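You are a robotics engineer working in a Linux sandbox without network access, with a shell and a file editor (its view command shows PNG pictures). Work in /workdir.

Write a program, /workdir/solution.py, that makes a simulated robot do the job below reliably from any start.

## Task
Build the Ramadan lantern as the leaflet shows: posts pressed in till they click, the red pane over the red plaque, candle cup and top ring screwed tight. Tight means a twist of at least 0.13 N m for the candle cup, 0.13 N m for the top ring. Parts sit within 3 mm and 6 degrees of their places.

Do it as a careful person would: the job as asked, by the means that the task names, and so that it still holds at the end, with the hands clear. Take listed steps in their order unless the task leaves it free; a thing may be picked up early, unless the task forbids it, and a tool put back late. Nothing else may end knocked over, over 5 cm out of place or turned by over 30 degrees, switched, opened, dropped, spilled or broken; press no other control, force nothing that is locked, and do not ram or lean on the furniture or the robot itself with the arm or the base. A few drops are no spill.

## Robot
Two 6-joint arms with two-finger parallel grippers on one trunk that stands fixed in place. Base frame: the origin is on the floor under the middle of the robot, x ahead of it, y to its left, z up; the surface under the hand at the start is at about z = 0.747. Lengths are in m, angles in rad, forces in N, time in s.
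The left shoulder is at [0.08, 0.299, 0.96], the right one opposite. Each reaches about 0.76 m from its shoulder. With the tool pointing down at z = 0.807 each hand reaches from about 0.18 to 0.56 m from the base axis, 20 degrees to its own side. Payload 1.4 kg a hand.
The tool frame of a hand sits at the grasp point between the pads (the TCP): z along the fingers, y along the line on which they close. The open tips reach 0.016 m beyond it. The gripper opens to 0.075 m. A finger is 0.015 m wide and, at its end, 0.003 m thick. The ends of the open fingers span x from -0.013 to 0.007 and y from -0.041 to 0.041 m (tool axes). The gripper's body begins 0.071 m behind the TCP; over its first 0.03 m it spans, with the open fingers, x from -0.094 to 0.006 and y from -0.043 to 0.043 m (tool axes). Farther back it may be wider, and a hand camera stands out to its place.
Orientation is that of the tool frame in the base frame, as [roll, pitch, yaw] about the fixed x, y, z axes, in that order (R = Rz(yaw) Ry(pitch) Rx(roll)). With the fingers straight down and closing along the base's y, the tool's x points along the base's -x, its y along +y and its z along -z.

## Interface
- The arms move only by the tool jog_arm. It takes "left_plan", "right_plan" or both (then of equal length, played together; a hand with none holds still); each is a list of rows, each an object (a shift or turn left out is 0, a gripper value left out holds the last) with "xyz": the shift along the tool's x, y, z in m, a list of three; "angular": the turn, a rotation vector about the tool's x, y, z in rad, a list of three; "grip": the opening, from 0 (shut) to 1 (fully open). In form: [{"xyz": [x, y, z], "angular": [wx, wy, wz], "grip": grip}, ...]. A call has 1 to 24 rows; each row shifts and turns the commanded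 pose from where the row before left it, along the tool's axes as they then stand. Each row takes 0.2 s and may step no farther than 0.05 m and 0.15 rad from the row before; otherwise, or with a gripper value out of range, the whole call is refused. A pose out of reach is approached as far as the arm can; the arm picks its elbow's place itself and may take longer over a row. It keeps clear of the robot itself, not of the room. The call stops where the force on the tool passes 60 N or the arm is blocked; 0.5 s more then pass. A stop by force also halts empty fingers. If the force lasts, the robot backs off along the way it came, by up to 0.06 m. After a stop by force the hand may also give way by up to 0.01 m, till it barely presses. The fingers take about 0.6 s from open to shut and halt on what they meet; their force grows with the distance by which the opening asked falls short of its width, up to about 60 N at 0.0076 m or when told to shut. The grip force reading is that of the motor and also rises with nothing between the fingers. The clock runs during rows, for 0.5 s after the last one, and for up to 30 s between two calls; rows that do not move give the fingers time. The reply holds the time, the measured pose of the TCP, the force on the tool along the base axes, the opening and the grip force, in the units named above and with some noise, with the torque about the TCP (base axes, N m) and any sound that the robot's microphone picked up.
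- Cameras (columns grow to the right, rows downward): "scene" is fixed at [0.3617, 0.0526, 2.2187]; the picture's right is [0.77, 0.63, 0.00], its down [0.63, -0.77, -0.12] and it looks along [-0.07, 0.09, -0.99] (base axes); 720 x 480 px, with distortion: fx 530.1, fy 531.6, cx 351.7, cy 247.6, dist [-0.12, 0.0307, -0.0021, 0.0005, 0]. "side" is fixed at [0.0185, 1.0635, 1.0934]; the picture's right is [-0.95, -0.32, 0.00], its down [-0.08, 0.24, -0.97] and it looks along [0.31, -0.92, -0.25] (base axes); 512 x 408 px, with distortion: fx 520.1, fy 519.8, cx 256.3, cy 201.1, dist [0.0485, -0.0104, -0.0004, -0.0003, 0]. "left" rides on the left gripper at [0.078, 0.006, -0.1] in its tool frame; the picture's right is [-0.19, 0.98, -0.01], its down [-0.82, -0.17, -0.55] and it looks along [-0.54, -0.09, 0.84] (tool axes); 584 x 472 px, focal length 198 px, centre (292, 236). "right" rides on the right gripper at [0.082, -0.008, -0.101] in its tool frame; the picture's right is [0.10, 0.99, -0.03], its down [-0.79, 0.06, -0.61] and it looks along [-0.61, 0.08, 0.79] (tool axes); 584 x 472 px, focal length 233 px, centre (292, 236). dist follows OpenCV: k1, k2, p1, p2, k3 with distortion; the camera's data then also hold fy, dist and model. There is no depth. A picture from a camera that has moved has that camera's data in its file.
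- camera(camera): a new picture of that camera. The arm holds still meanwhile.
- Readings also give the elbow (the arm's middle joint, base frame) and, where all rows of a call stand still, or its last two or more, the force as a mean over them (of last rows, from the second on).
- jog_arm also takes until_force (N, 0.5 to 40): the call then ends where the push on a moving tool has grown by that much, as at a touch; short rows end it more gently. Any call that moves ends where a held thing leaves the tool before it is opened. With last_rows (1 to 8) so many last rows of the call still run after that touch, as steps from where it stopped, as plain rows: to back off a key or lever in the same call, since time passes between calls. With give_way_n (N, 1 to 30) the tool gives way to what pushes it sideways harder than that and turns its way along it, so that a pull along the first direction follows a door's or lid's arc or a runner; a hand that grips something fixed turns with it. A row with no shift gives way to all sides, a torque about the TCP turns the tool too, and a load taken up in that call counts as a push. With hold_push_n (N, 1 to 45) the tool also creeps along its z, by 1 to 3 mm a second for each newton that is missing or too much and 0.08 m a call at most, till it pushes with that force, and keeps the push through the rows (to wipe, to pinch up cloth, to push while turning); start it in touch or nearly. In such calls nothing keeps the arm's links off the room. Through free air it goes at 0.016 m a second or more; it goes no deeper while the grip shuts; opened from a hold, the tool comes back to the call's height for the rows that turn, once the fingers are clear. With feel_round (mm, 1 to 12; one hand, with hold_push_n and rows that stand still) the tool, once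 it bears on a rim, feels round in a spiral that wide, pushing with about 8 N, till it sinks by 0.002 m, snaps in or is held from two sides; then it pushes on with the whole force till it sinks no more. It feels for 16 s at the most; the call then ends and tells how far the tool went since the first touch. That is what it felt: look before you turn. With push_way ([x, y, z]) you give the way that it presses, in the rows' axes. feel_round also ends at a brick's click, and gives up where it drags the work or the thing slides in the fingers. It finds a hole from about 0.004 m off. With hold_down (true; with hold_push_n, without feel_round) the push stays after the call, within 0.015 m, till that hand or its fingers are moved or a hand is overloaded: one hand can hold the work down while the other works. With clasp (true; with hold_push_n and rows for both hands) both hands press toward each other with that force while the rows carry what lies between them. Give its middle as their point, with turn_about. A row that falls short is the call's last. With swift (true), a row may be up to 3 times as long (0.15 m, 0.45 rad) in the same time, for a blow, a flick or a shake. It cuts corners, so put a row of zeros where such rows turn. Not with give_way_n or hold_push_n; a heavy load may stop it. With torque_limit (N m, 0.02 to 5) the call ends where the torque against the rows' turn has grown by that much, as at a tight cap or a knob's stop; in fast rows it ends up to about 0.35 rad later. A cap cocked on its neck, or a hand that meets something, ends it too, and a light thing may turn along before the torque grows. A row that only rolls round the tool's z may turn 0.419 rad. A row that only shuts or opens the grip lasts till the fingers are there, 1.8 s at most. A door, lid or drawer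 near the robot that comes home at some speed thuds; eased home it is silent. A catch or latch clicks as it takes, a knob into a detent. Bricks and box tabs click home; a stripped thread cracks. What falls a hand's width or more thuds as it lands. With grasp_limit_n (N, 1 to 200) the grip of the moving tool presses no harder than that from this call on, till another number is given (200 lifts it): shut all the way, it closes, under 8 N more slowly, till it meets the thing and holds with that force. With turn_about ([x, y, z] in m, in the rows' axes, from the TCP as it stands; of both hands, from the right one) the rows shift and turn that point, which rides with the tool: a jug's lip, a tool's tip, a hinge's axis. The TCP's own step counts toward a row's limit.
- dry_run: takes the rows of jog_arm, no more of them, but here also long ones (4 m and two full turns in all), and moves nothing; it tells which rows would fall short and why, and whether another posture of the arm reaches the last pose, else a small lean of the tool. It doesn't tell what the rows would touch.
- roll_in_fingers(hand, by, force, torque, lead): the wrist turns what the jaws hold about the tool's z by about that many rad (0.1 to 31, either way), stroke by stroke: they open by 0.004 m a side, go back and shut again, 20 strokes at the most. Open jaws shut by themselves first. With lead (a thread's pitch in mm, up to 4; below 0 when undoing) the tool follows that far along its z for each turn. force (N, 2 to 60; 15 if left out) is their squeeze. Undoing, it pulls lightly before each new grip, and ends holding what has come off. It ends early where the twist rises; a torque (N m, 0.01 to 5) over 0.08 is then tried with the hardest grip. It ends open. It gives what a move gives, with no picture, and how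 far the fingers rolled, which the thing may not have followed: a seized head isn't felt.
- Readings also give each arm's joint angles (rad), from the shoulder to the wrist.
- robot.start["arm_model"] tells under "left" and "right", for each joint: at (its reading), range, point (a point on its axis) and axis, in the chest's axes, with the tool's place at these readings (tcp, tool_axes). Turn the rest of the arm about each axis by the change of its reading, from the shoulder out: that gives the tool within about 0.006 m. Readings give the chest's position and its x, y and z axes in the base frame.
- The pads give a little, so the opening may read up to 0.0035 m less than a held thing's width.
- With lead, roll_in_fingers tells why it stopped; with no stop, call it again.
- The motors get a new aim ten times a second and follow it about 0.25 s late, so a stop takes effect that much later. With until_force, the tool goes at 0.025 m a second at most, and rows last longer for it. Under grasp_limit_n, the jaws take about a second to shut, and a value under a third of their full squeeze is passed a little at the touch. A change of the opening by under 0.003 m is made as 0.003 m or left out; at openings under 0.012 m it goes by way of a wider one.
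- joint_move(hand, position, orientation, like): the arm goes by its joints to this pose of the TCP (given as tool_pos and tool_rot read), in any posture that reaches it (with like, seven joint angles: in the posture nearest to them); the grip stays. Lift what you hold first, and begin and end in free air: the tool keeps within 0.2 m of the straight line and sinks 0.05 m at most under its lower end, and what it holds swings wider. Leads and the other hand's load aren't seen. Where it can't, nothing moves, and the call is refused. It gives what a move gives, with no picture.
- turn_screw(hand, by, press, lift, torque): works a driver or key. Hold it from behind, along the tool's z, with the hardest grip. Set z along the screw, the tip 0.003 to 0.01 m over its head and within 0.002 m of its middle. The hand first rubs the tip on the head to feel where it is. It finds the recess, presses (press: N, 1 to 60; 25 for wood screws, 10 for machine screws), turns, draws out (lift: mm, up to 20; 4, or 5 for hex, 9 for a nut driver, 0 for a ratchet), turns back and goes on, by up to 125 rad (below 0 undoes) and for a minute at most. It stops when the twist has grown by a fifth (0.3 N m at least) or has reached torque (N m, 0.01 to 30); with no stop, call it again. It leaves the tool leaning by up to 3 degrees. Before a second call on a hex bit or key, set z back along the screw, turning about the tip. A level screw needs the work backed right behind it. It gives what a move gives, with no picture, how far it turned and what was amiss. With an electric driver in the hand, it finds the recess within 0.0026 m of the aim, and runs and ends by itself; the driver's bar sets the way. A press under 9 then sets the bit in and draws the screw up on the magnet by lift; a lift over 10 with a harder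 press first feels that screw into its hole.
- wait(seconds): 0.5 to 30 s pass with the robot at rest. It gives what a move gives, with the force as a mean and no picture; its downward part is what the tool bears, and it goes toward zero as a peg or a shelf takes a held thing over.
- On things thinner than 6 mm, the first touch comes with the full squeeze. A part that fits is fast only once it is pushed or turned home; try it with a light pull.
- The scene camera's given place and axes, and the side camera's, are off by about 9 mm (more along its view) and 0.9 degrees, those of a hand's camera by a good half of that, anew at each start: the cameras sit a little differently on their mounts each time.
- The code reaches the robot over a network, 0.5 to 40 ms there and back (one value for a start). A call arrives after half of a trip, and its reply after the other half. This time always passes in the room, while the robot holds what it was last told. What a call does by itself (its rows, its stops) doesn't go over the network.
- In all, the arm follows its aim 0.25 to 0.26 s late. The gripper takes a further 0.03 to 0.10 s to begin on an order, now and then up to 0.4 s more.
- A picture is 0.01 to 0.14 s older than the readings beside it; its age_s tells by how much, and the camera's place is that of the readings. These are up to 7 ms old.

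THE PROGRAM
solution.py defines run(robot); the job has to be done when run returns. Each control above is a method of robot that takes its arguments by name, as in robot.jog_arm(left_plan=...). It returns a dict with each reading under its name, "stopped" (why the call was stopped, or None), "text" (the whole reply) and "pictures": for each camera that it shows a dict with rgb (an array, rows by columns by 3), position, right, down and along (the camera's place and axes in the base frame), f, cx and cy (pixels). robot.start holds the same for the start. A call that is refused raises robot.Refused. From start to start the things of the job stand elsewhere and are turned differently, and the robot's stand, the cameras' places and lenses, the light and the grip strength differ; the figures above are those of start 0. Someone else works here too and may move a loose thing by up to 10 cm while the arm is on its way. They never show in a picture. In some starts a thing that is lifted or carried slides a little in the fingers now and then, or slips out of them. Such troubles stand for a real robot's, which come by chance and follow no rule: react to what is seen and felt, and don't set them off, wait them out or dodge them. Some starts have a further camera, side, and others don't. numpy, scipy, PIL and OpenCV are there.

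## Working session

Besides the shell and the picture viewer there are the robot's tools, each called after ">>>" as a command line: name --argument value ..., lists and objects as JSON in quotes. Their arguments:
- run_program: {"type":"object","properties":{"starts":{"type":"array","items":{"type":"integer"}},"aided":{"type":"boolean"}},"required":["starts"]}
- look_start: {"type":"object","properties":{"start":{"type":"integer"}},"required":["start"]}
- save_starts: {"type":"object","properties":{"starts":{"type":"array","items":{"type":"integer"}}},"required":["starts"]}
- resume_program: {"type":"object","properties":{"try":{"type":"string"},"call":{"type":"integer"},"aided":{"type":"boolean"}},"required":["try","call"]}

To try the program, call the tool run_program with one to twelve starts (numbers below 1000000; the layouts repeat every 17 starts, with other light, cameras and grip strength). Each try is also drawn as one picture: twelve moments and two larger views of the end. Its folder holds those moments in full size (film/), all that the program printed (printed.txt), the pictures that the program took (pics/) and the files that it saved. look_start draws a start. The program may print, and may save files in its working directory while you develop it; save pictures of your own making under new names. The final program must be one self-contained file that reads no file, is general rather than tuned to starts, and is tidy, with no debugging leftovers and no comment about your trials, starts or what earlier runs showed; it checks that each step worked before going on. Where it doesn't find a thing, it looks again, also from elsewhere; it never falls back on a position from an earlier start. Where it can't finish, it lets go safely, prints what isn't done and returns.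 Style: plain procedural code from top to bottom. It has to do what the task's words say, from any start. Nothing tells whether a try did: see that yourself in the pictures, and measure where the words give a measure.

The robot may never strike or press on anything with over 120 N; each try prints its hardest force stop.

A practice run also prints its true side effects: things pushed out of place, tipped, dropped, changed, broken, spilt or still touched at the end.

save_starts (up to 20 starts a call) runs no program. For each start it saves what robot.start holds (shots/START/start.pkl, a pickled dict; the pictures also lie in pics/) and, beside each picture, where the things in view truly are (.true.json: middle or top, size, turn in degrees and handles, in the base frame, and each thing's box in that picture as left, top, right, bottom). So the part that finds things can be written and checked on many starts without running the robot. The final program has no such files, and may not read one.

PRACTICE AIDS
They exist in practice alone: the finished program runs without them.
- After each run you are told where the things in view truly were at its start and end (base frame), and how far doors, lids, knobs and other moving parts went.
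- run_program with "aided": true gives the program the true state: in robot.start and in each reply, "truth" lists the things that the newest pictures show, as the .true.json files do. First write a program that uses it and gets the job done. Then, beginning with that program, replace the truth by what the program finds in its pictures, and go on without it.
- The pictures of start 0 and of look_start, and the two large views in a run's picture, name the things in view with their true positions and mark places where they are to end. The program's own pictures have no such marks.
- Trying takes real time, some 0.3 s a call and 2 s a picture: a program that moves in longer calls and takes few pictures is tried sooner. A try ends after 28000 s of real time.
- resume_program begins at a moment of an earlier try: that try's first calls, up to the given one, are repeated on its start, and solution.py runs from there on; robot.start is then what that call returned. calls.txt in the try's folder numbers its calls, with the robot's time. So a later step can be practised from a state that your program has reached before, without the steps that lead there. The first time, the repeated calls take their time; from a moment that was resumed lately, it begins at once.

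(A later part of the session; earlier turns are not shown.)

```bash
cd /workdir && ls runs | tail -20 && wc -l src/*.py && cat src/h_steps.py
```

```text
037_start69
037_start70
037_start72
037_start77
037_start79
037_start88
038_start79
039_start77
040_start100
040_start101
040_start102
040_start103
040_start104
040_start105
040_start106
040_start107
040_start108
040_start109
040_start110
040_start111
   188 src/a_geometry.py
   185 src/b_shapes.py
   121 src/c_calibration.py
   165 src/d_views.py
   396 src/e_finding.py
   375 src/f_planning.py
   207 src/g_motion.py
   601 src/h_steps.py
  2238 total


# ---------------------------------------------------------------- looking closer

# How a part or the lantern may have been shifted and turned on the table, and a load in the jaws.
PART_ASIDE = [(0, 0, 0), *circle(0.005, 0, 6), *circle(0.01, 0, 12), *circle(0.016, 0, 16)]
LANTERN_ASIDE = [(aside, 0) for aside in [*circle(0.006, 0, 5), 0.004 * UP, -0.004 * UP]]
LANTERN_ASIDE += [((0, 0, 0), -0.13 * k) for k in range(-1, 6)]
LANTERN_ASIDE += product(circle(0.013, 0, 8), (0, 0.15, -0.15, -0.3))
LOAD_ASIDE = ([pose(ry(0.045 * k)) for k in range(-9, 10)], [shift(0, 0, 0.003 * k) for k in range(-8, 6)],
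              [shift(0.003 * k, 0, 0) for k in range(-4, 5)],
              [shift(0.0025 * k, 0, 0) @ pose(ry(0.04 * k)) for k in range(-4, 5)])
SEEN = 0.45   # the share of a thing's edges that has to be met


def look_around(hand, points, others, count, known=(), steep=0, floor=0.0):
    """Views of some points from sides as unlike each other, and some known ones, as the hand can find over a floor."""
    options, views, known = viewpoints(hand, points, others, solids_now(OTHER[hand]), floor), [], list(known)
    if reading(hand, 'width') < 0.07:
        set_jaws(hand, OPEN)
    while options and len(views) < count:
        options.sort(key=lambda option: option[0] * abs(option[2][2]) ** steep
                     * min([1.5] + [norm(np.cross(option[2], way) * [1, 1, 3]) for way in known]))
        _, q, way = options.pop()
        if way_to(hand, q, 0 if views else 20):
            travel(hand, q, 2)
            views.append({**look(hand), 'slack': 1.0})
            known.append(way)
    require(views, f'the {hand} hand finds no place to look from')
    return views


def look_at(points, others, count, floor=0.0, steep=0):
    """Views of some points from the nearer of the empty hands."""
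    _, hand = min((norm(points.mean(0) - foot(hand)), hand) for hand in HANDS if not ARM[hand]['load'])
    park(OTHER[hand])
    return look_around(hand, points, others, count, steep=steep, floor=floor)


def loose_parts():
    held = [arm['load'] for arm in ARM.values()]
    return [thing for thing in all_but(*WORLD['built'], *held) if thing['name'] in PARTS]


def fit_nearby(thing, views, asides, turn):
    """Fits a part that may have been shifted a little; returns how well its edges and its colour bear it out."""
    before = thing['T']
    return fit_from([shift(*aside) @ before for aside in asides], [thing], views, (3, 3, 1, 0.3, 0.3, turn), (4, 3, 2),
                    bonus=lambda: contrast(thing, views) - 6 * norm((thing['T'] - before)[:3, 3]))


def look_closer(thing):
    """Fits a part to close views; tells whether it is about where it was thought to be. Notes which of its
    neighbours have gone."""
    views = look_at(skin(thing)[::3], all_but(thing), 3, skin(thing)[:, 2].max())
    before = thing['T']  # DEV
    fit_nearby(thing, views, PART_ASIDE, 6)
    for _ in range(2):
        score = settle(thing, views, hops=20)
    note('closer', thing['name'], score, (thing['T'] - before)[:3, 3] * 1000, np.degrees(rotvec((thing['T'] @ inv(before))[:3, :3])))  # DEV
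    keep('closer' + thing['name'], views)  # DEV
    for other in loose_parts():
        plain = [view for view in views if share_seen(view, skin(other)[::3], all_but(other)) > 0.8]
        if other is not thing and plain and norm(middle(other) - middle(thing)) < 0.2:
            other['gone'] = fit([other], plain, (2, 2, 1, 0.3, 0.3, 2), (4, 3, 2))[0] < 0.3
            note('   gone', other['name'], level=1 if other['gone'] else 9)  # DEV
    thing['gone'] = doubtful(thing['name'], score)
    return not thing['gone']


def locate(name):
    """Looks for a part where it was last seen, round that place, then all over the bench."""
    spots, views = list(apply(bench()[0], [(x, 0.25, 0) for x in (0.7, 0.45, 0.95, 0.2)])), []
    if name in THINGS:
        last = np.r_[middle(THINGS[name])[:2], WORLD['table']]
        spots = sorted([last, *spots], key=lambda spot: norm(spot - last))
        if look_closer(THINGS[name]):
            return THINGS[name]
    for spot in spots:
        views += look_at(spot + circle(0.14, 0.02), [], 6, WORLD['table'] + 0.135, steep=2)
        keep('search' + name, views)  # DEV
        if not find_parts([name], views, patch_around(spot, 0.21), fallen=True) and look_closer(THINGS[name]):
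            return THINGS[name]
    require(False, f'the {name} is not to be seen')


def on_table(T):
    return pose(rz(bearing(T[:, 0])), [*T[:2, 3], WORLD['table']])


def find_lantern():
    """Finds the lantern anew, from over it, when it has been moved."""
    built, before = WORLD['built'], THINGS['plinth']['T']
    top = max(skin(thing)[:, 2].max() for thing in built)
    views = look_at(before[:3, 3] + circle(0.14, 0.02), [], 6, top, steep=1)
    keep('lantern', views)  # DEV
    move_to(built, raised(before, -1))
    patch = patch_around(before[:3, 3], 0.21)
    places = places_by_body('plinth', [np.eye(3)], patch, colour_volume(views, 'brass', patch, LAYERS) ** 3)
    starts = [on_table(T) @ pose(rz(k * QUARTER)) for T in [before, *places] for k in range(4)]
    score = fit_from(starts, built, views[:3], (6, 6, 2, 0.3, 0.3, 15), (8, 6, 4, 3, 2),
                     bonus=lambda: 0.04 * (built[0]['T'][:3, 0] @ before[:3, 0] - 1))
    note('found lantern', score, (built[0]['T'] - before)[:3, 3] * 1000)  # DEV
    built[0]['gone'] = score < SEEN or not (turn_to_plaque(views) or built[0]['T'][:3, 0] @ before[:3, 0] > 0.9)
    if built[0]['gone']:
        move_to(built, before)
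    require(not built[0]['gone'], 'the lantern or its plaque is not to be seen')


def register(views):
    """Fits the lantern to each view in turn, and moves the earlier views along with it."""
    plinth, built, first, scores = THINGS['plinth'], WORLD['built'], THINGS['plinth']['T'], []
    for n, view in enumerate(views):
        before, top = plinth['T'], middle(built[-1])
        starts = [before] + [on_table(before) @ pose(rz(turn), aside) for aside, turn in LANTERN_ASIDE]
        scores.append(fit_from(starts, built, [view], (4, 4, 2, 0.4, 0.4, 3), enough=0.74,
                               bonus=lambda: np.interp(norm(middle(built[-1]) - top), [0.003, 0.013], [0, -0.15])))
        note('   lantern', view['hand'], WORLD['fits'], scores[n], (plinth['T'] - before)[:3, 3] * 1000, np.degrees(rotvec((plinth['T'] @ inv(before))[:3, :3])), level=2)  # DEV
        if scores[n] < SEEN:
            move_to(built, before)
            keep('nolantern', views)  # DEV
        for earlier in views[:n]:
            earlier['T'] = plinth['T'] @ inv(before) @ earlier['T']
        for hand in {earlier['hand'] for earlier in views[:n]} - {view['hand']}:
            ARM[hand]['amend'] = plinth['T'] @ inv(before) @ ARM[hand]['amend']
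    plinth['gone'] = np.mean(scores) < SEEN
    if plinth['gone']:
        move_to(built, first)
    require(not plinth['gone'], 'the lantern is not where it was')
    return views


def pads_on(thing, T):
    """The frame between the pads of a tool, with its z along what they hold."""
    across = unit(np.cross(T[:3, 1], thing['T'][:3, 2]))
    return pose(np.column_stack([across, T[:3, 1], np.cross(across, T[:3, 1])]), apply(T, PAD * UP))


def squared_up(thing, pads):
    """A long part's pose in the pads' frame, set flat and midway between them."""
    T = inv(pads) @ thing['T']
    turn = bearing(T[:, 0])
    return pose(rz(turn - wrap(turn, QUARTER)), T[:3, 3] * [1, 0, 1]) if thing['kind'] in LONG else T


def measure_load(hand, views, anew):
    """Measures how the load lies in the hand. Tries it nearer to the hand's camera and farther off, and, when
    measuring anew, each way in which it can move between the pads."""
    thing, T = ARM[hand]['load'], tool(hand)
    kind, outside = thing['kind'], skin(thing)
    before = thing['T']  # DEV
    spread = (2, 0.2, 2, 0.2, 3, 0.3) if kind in LONG else (2, 1.5, 2, 1.2, 3, 10)

    def moved():
        return norm(skin(thing) - outside).mean()

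    def bonus():
        loose = distance([pads[:3, 3]], solids_of([thing]))[0] > 0.006
        return contrast(thing, views) / 2 * (kind != 'candle') - np.interp(moved(), [0.002, 0.006], [0, 0.04]) - loose

    pads = pads_on(thing, T)
    sight = unit(apply(inv(pads), thing['T'][:3, 3]) - apply(inv(pads) @ T, ARM[hand]['mount'][:3, 3]))
    for n, moves in enumerate([[shift(*0.003 * k * sight) for k in range(-2, 3)], *LOAD_ASIDE * 3 * anew]):
        pads = pads_on(thing, T)
        if n <= len(LOAD_ASIDE) or moved() > 0.003:
            starts = [pads @ move @ squared_up(thing, pads) for move in moves]
            score = fit_from(starts, [thing], views, spread, (3.5, 2, 1.5), pads, bonus=bonus)
    slid = inv(before) @ thing['T']  # DEV
    note('   held', int(anew), score, slid[:3, 3] * 1000, np.degrees(rotvec(slid[:3, :3])), level=2)  # DEV
    keep('measure', views)  # DEV
    require(score > 0.35, f"the {thing['name']} can't be made out in the hand")
    thing['hold'] = inv(T) @ thing['T']
    require(moved() < 0.012, f"the {thing['name']} has slid in the jaws")


def measure(hand, anew=False):
    """Measures with both cameras where the lantern stands and how the load lies in the hand."""
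    measure_load(hand, register([look(OTHER[hand]), look(hand)]), anew)


def on_plinth(seats):
    return [THINGS['plinth']['T'] @ seat for seat in seats]


def misfit(thing, seat):
    """Where a part's foot is, seen from its seat."""
    return (inv(THINGS['plinth']['T'] @ seat) @ thing['T'])[:3, 3]


# ---------------------------------------------------------------- taking and passing

def rise(hand, height, way=UP):
    """Draws the tool away in a straight line, as far as the arm allows."""
    T = ARM[hand]['goal']
    while height > 0 and joints_for(hand, shift(*0.005 * way) @ T, 0.01) is not None:
        T, height = shift(*0.005 * way) @ T, height - 0.005
    if T is not ARM[hand]['goal']:
        glide(hand, T)


def way_out(hand, T, thing, way):
    """How far the open jaws have to go from a pose to be clear of a part."""
    jaws, own, back = apply(T, gripper(hand, 0)['skin']), solids_of([thing]), APPROACH
    while (distance(jaws + back * way, own).min() < 0.01
           and joints_for(hand, shift(*(back + 0.005) * way) @ T) is not None):
        back += 0.005
    return back


def close_on(thing, option, way):
    """Comes to a part against a way, looks at it once more unless the other hand holds it, and grips it."""
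    hand, T = option['hand'], thing['T'] @ option['at']
    set_jaws(hand, option['opening'])
    back = way_out(hand, T, thing, way)
    WORLD['missed'].append(T)
    travel(hand, joints_for(hand, shift(*back * way) @ T, 0.01), 2)
    if not holder():
        views = [look(hand)]
        before = thing['T']  # DEV
        score = fit_nearby(thing, views, PART_ASIDE[:7], 1)
        note('pregrasp', score, contrast(thing, views), (thing['T'] - before)[:3, 3] * 1000)  # DEV
        keep('pregrasp', views)  # DEV
        require(score > 0.66 - 0.1 * len(WORLD['missed']), f"the {thing['name']} is no longer there")
        T = thing['T'] @ option['at']
    home_in(hand, shift(*(back - 0.007) * way) @ T, 1.5 * MM)
    home_in(hand, shift(*0.005 * way) @ T, 0.8 * MM)
    glide(hand, T, 0.003)
    set_jaws(hand, 0, 30 if thing['kind'] == 'candle' else 200)
    brief(hand, 'gripped', option['width'])  # DEV
    width, aside = reading(hand, 'width'), (inv(tool(hand)) @ T)[:3, 3] * [1, 0, 1]
    require(width > 0.001 and abs(width + 0.0008 - option['width']) < 0.004, f"the {thing['name']} isn't in the jaws")
    WORLD['missed'].clear()
    thing.update(hold=shift(*aside) @ option['hold'], width=width, fast=False)
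    ARM[OTHER[hand]]['load'], ARM[hand]['load'] = None, thing


def let_go(hand, thing, way=UP):
    """Opens the jaws, wide where they have to pass the ring's loop, and draws them off a part."""
    ARM[hand]['load'] = None
    wide = thing['kind'] == 'ring' and thing['T'][2, 2] > 0.7
    set_jaws(hand, STROKE_OPENING if wide else reading(hand, 'width') + 0.012)
    rise(hand, way_out(hand, tool(hand), thing, way), way)


def hand_over(giver, option, T):
    """Holds the load out at a pose, where the other hand looks at it and takes it."""
    thing, taker = ARM[giver]['load'], option['hand']
    note('handover', giver, apply(option['at'], PAD * UP) * 1000, option['at'][:3, 2])  # DEV
    park(taker)
    travel(giver, joints_for(giver, T), 2)
    measure_load(giver, look_around(taker, skin(thing)[::3], all_but(thing), 3), anew=True)
    close_on(thing, option, -(thing['T'] @ option['at'])[:3, 2])
    let_go(giver, thing, -tool(giver)[:3, 2])
    park(giver)


def put_down(hand, T):
    """Lets go of the load with the tool at a pose."""
    note('putdown', T[:3, 3], T[:3, 2])  # DEV
    park(OTHER[hand])
    travel(hand, joints_for(hand, raised(T, APPROACH)))
    home_in(hand, raised(T, 0.006), MM)
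    glide(hand, T, 0.002, still=1)
    let_go(hand, ARM[hand]['load'])


def holder():
    """The hand that holds a part, or None."""
    return next((hand for hand in HANDS if ARM[hand]['load']), None)


def regrip(seats):
    """Passes the load to the other hand, or sets it down another way round, if it can't be put in as it is held.
    Tells whether it did."""
    hand = holder()
    thing = ARM[hand]['load']
    cost = place_option(thing['kind'], hand, thing['hold'], seats, obstacles(all_but(thing)))[0]
    if cost < HAND_OVER:
        return False
    meeting = hand_over_option(thing, hand, seats, cost == np.inf) if thing['kind'] in LONG else None
    if meeting:
        hand_over(hand, *meeting)
        return True
    better, T = (np.inf, None) if thing['kind'] == 'pane' else resting_option(thing, hand, seats)
    if better < cost:
        put_down(hand, T)
    return better < cost


# ---------------------------------------------------------------- placing

def bring(hand, seats):
    """Carries the load over the handiest of some seats, turned as suits the hand, and sets the other camera on it."""
    thing = ARM[hand]['load']
    park(OTHER[hand])
    cost, T = place_option(thing['kind'], hand, thing['hold'], seats, room_for(hand))
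    require(cost < np.inf, f"the {thing['name']} can't be put in with this grip")
    travel(hand, joints_for(hand, raised(T @ inv(thing['hold']), DEPTH[thing['kind']] * WORLD['mm'] + 0.02)))
    points = apply(thing['T'], np.vstack([square(0.01, 0.01), square(0.01, -0.015), square(0.03, -0.01)]))
    own = unit(points.mean(0) - (tool(hand) @ ARM[hand]['mount'])[:3, 3])
    look_around(OTHER[hand], points, all_but(thing), 1, [own])
    return inv(THINGS['plinth']['T']) @ T


def over(hand, seat, height):
    """The tool's pose that holds the load at a height over its seat."""
    return THINGS['plinth']['T'] @ raised(seat, height) @ inv(ARM[hand]['load']['hold'])


def start_in(hand, seat):
    """Sets the load into the mouth of its seat."""
    thing = ARM[hand]['load']
    mouth = DEPTH[thing['kind']] * WORLD['mm']
    measure(hand, anew=True)
    home_in(hand, over(hand, seat, mouth + 0.005), MM)
    for tries in range(6):
        measure(hand, anew=tries == 2)
        note('   at', misfit(thing, seat) * 1000 - [0, 0, mouth * 1000])  # DEV
        aside = shift(*rz(2.4 * tries)[:, 0] * 0.5 * MM * np.sqrt(tries)) @ seat
        home_in(hand, over(hand, aside, mouth + 0.002))
        glide(hand, over(hand, aside, mouth - 0.0055), MM, still=1)
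        brief(hand, '   tap', misfit(thing, seat) * 1000 - [0, 0, mouth * 1000])  # DEV
        measure(hand)
        note('   seen', misfit(thing, seat) * 1000 - [0, 0, mouth * 1000])  # DEV
        if norm(misfit(thing, seat)[:2]) < min(0.003, mouth - 0.002 - misfit(thing, seat)[2]):
            return
        glide(hand, over(hand, seat, mouth + 0.004))
    require(False, f"the {thing['name']} doesn't go in")


def push_home(hand, seat):
    """Lowers the load to the bottom of its seat; a post is pressed till it clicks."""
    thing = ARM[hand]['load']
    for height in misfit(thing, seat)[2] * np.array([0.92, 0.8, 0.55, 0.25, 0] if thing['kind'] == 'pane' else [0]):
        glide(hand, over(hand, seat, height), 0.003)
        brief(hand, '   down', misfit(thing, seat) * 1000)  # DEV
        require(misfit(thing, seat)[2] < height + 0.005, f"the {thing['name']} sticks")
    if thing['kind'] == 'post':
        for force in (6, 11, 17, 24, 32, 40, 48):
            if not thing['fast']:
                glide(hand, over(hand, seat, 0), force=force, still=1)
                brief(hand, '   press', force)  # DEV
        glide(hand, over(hand, seat, 0))
        require(thing['fast'], f"the {thing['name']} doesn't click")


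def seen_in_seat(thing, seat, views):
    """Whether some views show a part in its seat. If so, and if it has clicked where it should, it counts as
    part of the lantern from now on."""
    before, nut = thing['T'], thing['kind'] in SCREWED
    register(views)
    starts = on_plinth([seat @ pose(rz(k * np.pi / 6), 0.004 * UP) for k in range(6)] if nut else [seat])
    if thing['kind'] == 'pane':
        score = fit_from(starts, [thing], views, (0.1, 0.4, 3, 0.1, 0.1, 0.3), (4, 3, 2, 1.5))
    else:
        score = fit_from([before, *starts], [thing], views, (2, 2, 4, 1.5, 1.5, 6))
    score += max(contrast(thing, views), 0)
    off = inv(*on_plinth([seat])) @ thing['T']
    note('seated', thing['name'], score, off[:3, 3] * 1000, np.degrees(rotvec(off[:3, :3])))  # DEV
    keep('seated' + thing['name'], views)  # DEV
    sits = norm(off[:2, 3]) < 0.004 and off[2, 3] < (0.0075 if nut else 0.003) and off[2, 2] > np.cos(0.1)
    if score < 0.56 or not sits or thing['kind'] == 'post' and not thing['fast']:
        thing['T'] = before if score < 0.56 else thing['T']
        return False
    thing['T'] = THINGS['plinth']['T'] @ seat @ (pose(rz(bearing(off[:, 0])), off[2, 3] * UP) if nut else pose())
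    WORLD['built'].append(thing)
    return True


def left_in_seat(thing, seats):
    """Looks from all sides whether a part that left the hand near one of some seats sits in it."""
    for seat, T in zip(seats, on_plinth(seats)):
        if 'hold' in thing and norm((T - thing['T'])[:2, 3]) < 0.025:
            return seen_in_seat(thing, seat, look_at(skin({**thing, 'T': T})[::3], all_but(thing), 3))
    return False


def pick_up(name, seats):
    """Finds a part and takes it in the grasp that suits some seats best."""
    thing = locate(name)
    for other in loose_parts():
        if other.get('gone'):
            locate(other['name'])
    cost, option = transfer(thing['kind'], pick_options(thing), seats, obstacles(all_but(thing)))
    require(cost < np.inf, f'no hand can take the {name}')
    note('option', cost, option['hand'], np.degrees(np.arccos(-option['at'][2, 2])), apply(option['at'], PAD * UP) / WORLD['mm'])  # DEV
    hand = option['hand']
    park(OTHER[hand])
    close_on(thing, option, UP)
    glide(hand, raised(ARM[hand]['goal'], 0.025), 0.004)
    rise(hand, 0.1)


def put_on(name):
    """Takes a part and puts it into its seat."""
    seats = seats_for(name)
    if not holder() and name in THINGS and left_in_seat(THINGS[name], seats):
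        return
    for _ in range(4):
        if not holder():
            pick_up(name, on_plinth(seats))
        if not regrip(on_plinth(seats)):
            break
    hand, thing = holder(), THINGS[name]
    require(hand, f'no good grip on the {name} is found')
    seat = bring(hand, on_plinth(seats))
    checkpoint('over' + name, (hand, seat))  # DEV
    start_in(hand, seat)
    if name in SCREWED:
        thing['fast'] = True
        twist(hand, middle(thing), FIRST_TURN, 3)
        glide(hand, ARM[hand]['goal'])
    else:
        push_home(hand, seat)
    let_go(hand, thing)
    require(seen_in_seat(thing, seat, [look(OTHER[hand]), look(hand)]), f"the {name} doesn't seem to sit right")
    tell(thing['kind'], name, 'plinth')  # DEV


# ---------------------------------------------------------------- screwing

def is_tight(twists):
    """Whether the last steps' twists, beyond what it takes to run a nut down, are well over the 0.13 N m asked."""
    return sum(twists[-2:]) / 2 > 0.25 or sum(twists[-20:]) / 20 > 0.18


def grip_point(thing):
    return apply(thing['T'], (GRIPS['cup'][0][0] if thing['kind'] == 'cup' else LOOP_MIDDLE + 2) * WORLD['mm'] * UP)


def reach_for(hand, thing, heading, tilt):
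    """Brings the open jaws round the cup or the ring on the lantern."""
    park(OTHER[hand])
    set_jaws(hand, STROKE_OPENING)
    travel(hand, joints_for(hand, raised(grasp(grip_point(thing), heading, tilt), APPROACH), 0.01))
    register([look(hand)])
    glide(hand, raised(grasp(grip_point(thing), heading, tilt), APPROACH - 0.005))
    glide(hand, grasp(grip_point(thing), heading, tilt), 0.008)


def get_hold(hand, thing, heading, tilt):
    """Grips the cup or the ring on its stud. The jaws turn the ring's loop flat or crosswise to them."""
    views = register([look(hand)])
    before = thing['T']  # DEV
    score = fit([thing], views, (0.01, 0.01, 1, 0.01, 0.01, 5), frame=thing['T'])[0]
    note('   on stud', score, misfit(thing, seat_of(thing['name'])) * 1000, np.degrees(rotvec((thing['T'] @ inv(before))[:3, :3])))  # DEV
    keep('stud', views)  # DEV
    tell(thing['name'], 'plinth')  # DEV
    home_in(hand, grasp(grip_point(thing), heading, tilt), 0.8 * MM)
    set_jaws(hand, 0)
    require(score > 0.2 and reading(hand, 'width') > 0.002, f"the {thing['name']} isn't in the jaws")
    thing['T'] = thing['T'] @ pose(rz(heading + QUARTER * (reading(hand, 'width') > 0.02) - bearing(thing['T'][:, 0])))


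def stroke(hand, thing, angle, torques, snug=False):
    """Turns a nut by up to an angle, in short steps once it is snug. A push keeps the plinth from turning along.
    Returns how far it was turned and whether it is tight."""
    turned, excess, push = 0, [0], 22
    while turned < angle - 0.01 and not is_tight(excess):
        free = excess[-1] < 0.08 and not snug
        step, push = min(0.37 if free else 0.05, angle - turned), min(push + 2 * (not free), 38)
        twist(hand, grip_point(thing), step, 10 if free else push)
        thing['T'], turned = thing['T'] @ pose(rz(-step)), turned + step
        torques.append(reading(hand, 'wrist_torque')[2])
        excess.append(torques[-1] - min(np.median(torques + [0.05] * 20), 0.1))
    note('stroke', hand, angle, torques[1 - len(excess):], reading(hand, 'width'), reading(hand, 'force'))  # DEV
    twist(hand, grip_point(thing), -0.1 * excess[-1])
    return turned - 0.1 * excess[-1], is_tight(excess)


def screw_tight(name):
    """Turns the cup or the ring, stroke by stroke, till it is tight, and checks that it has come down. The ring goes
    by half turns where the arm allows, since the pads hold it best flat on its loop."""
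    thing, torques = THINGS[name], []
    room = obstacles(all_but(thing))
    (worth, tilt, first, last), hand = max((stroke_option(hand, grip_point(thing), room), hand) for hand in HANDS)
    note('strokes', hand, worth, tilt)  # DEV
    require(worth > 0, f'no hand can turn the {name}')
    heading, period = (first + last) / 2, np.pi if first - last > np.pi else QUARTER
    reach_for(hand, thing, heading, tilt)
    for _ in range(30):
        start = first - (first - bearing(thing['T'][:, 0])) % period * (name == 'ring')
        twist(hand, grip_point(thing), heading - start)
        get_hold(hand, thing, start, tilt)
        turned, tight = stroke(hand, thing, start - last, torques)
        heading = start - turned
        set_jaws(hand, STROKE_OPENING)
        if tight:
            twist(hand, grip_point(thing), heading - (first + last) / 2)
            rise(hand, 0.04)
            fit([thing], register([look(hand)]), (0.01, 0.01, 1, 0.01, 0.01, 5), frame=thing['T'])
            tell(name, 'plinth', 'roof')  # DEV
            note('down by', misfit(thing, seat_of(name)) * 1000)  # DEV
            require(misfit(thing, seat_of(name))[2] < 0.0035, f'the {name} jams before it is down')
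            return
    require(False, f"the {name} doesn't get tight")


def move_plinth():
    """Carries the plinth by its cup, just over the table, to where the hands reach it well. Turns it clockwise
    only, and feels whether the cup is still tight."""
    plinth, cup, spot = THINGS['plinth'], THINGS['cup'], building_spot()
    room, ways = obstacles(all_but(plinth, cup)), []
    for hand, tilt, turn in product(HANDS, (0.25, 0, 0.5, 0.75), np.linspace(-1.8, 1.8, 13)):
        heading = bearing(middle(cup) - foot(hand)) + turn
        at = inv(plinth['T']) @ grasp(grip_point(cup), heading, tilt)
        cost = sum(cost_of(hand, T @ at, (0, APPROACH), STROKE_OPENING, room)
                   for T in (plinth['T'], spot, spot @ pose(rz(-FIRST_TURN))))
        ways.append((cost + (tilt - 0.25) ** 2 + 0.02 * turn ** 2, hand, heading, tilt))
    cost, hand, heading, tilt = min(ways)
    note('slide', cost, hand, (spot - plinth['T'])[:3, 3] * 1000, rotvec((spot @ inv(plinth['T']))[:3, :3]))  # DEV
    if cost < np.inf:
        reach_for(hand, cup, heading, tilt)
        get_hold(hand, cup, heading, tilt)
        at = inv(plinth['T']) @ ARM[hand]['goal']
        for T in (raised(plinth['T'], 0.008), raised(spot, 0.008), spot):
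            glide(hand, T @ at, 0.006)
            move_to(WORLD['built'], on_table(tool(hand) @ inv(at)))
            brief(hand, 'carried', off_goal(hand) * 1000)  # DEV
        _, tight = stroke(hand, cup, FIRST_TURN, [], snug=True)
        let_go(hand, cup)
        register([look(hand)])
        tell('cup', 'plinth')  # DEV
        require(tight, 'the cup has come loose')


# ---------------------------------------------------------------- the job

def back_off():
    """Lifts the hands clear; they let go of all but a loose load."""
    for hand in sorted(HANDS, key=lambda hand: bool(ARM[hand]['load'])):
        load, fingers = ARM[hand]['load'], apply(tool(hand), [PAD * UP])
        nearest = min(THINGS.values(), key=lambda thing: distance(fingers, solids_of([thing]))[0], default=None)
        if load and not load['fast']:
            rise(hand, max(skin(thing)[:, 2].max() for thing in WORLD['built']) + 0.03 - skin(load)[:, 2].min())
        elif nearest and distance(fingers, solids_of([nearest]))[0] < 0.025:
            let_go(hand, nearest, -tool(hand)[:3, 2] if nearest is ARM[OTHER[hand]]['load'] else UP)


def persist(step, *arguments, tries=8):
    """Does a step, and begins it anew if something goes wrong; tells whether it got done."""
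    for _ in range(tries):
        try:
            back_off()
            if WORLD['built'] and THINGS['plinth'].get('gone'):
                find_lantern()
            step(*arguments)
            return True
        except (RuntimeError, ValueError, WORLD['robot'].Refused) as trouble:
            print(f'Trouble: {trouble}.')
            WORLD['troubles'] += 1
            checkpoint(f"trouble{DEV['calls']}")  # DEV
    return False


def leave():
    """Sets down what a hand still holds, and takes the hands away."""
    if holder():
        cost, T = resting_option(ARM[holder()]['load'], holder())
        require(cost < np.inf, 'there is no place to set the load down')
        put_down(holder(), T)
    for hand in HANDS:
        park(hand)


def mount(name):
    """Puts a part on, unless it is seen to sit already, and screws it tight if it is a nut."""
    WORLD['built'] = [thing for thing in WORLD['built'] if thing['name'] != name]
    put_on(name)
    if name in SCREWED:
        screw_tight(name)


def remoteness(name):
    return min(norm(middle(THINGS[name]) - foot(hand)) for hand in HANDS) if name in THINGS else np.inf


def build():
    """Puts the parts on in the leaflet's order; returns those that it couldn't."""
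    for name in PARTS:
        if WORLD.get('done'): break  # DEV
        if name not in THINGS or THINGS[name]['gone']:
            persist(locate, name, tries=1)
    names = ['cup', 'candle', *sorted(POSTS, key=remoteness), *WORLD['panes'], 'roof', 'ring']
    for n, name in enumerate(names):
        if name in WORLD.setdefault('done', []): continue  # DEV
        done = persist(mount, name)
        if done and name == 'cup':
            done = persist(move_plinth, tries=2) or persist(mount, name)
        if not done:
            return names[n:]
        WORLD['done'].append(name)  # DEV
        checkpoint(name)  # DEV
    return []


def run(robot):
    wake(robot)
    undone = build() if persist(survey, []) else ['whole lantern']
    persist(leave)
    print('Not done: the ' + ', '.join(undone) + '.' if undone else 'The lantern is built.')
```

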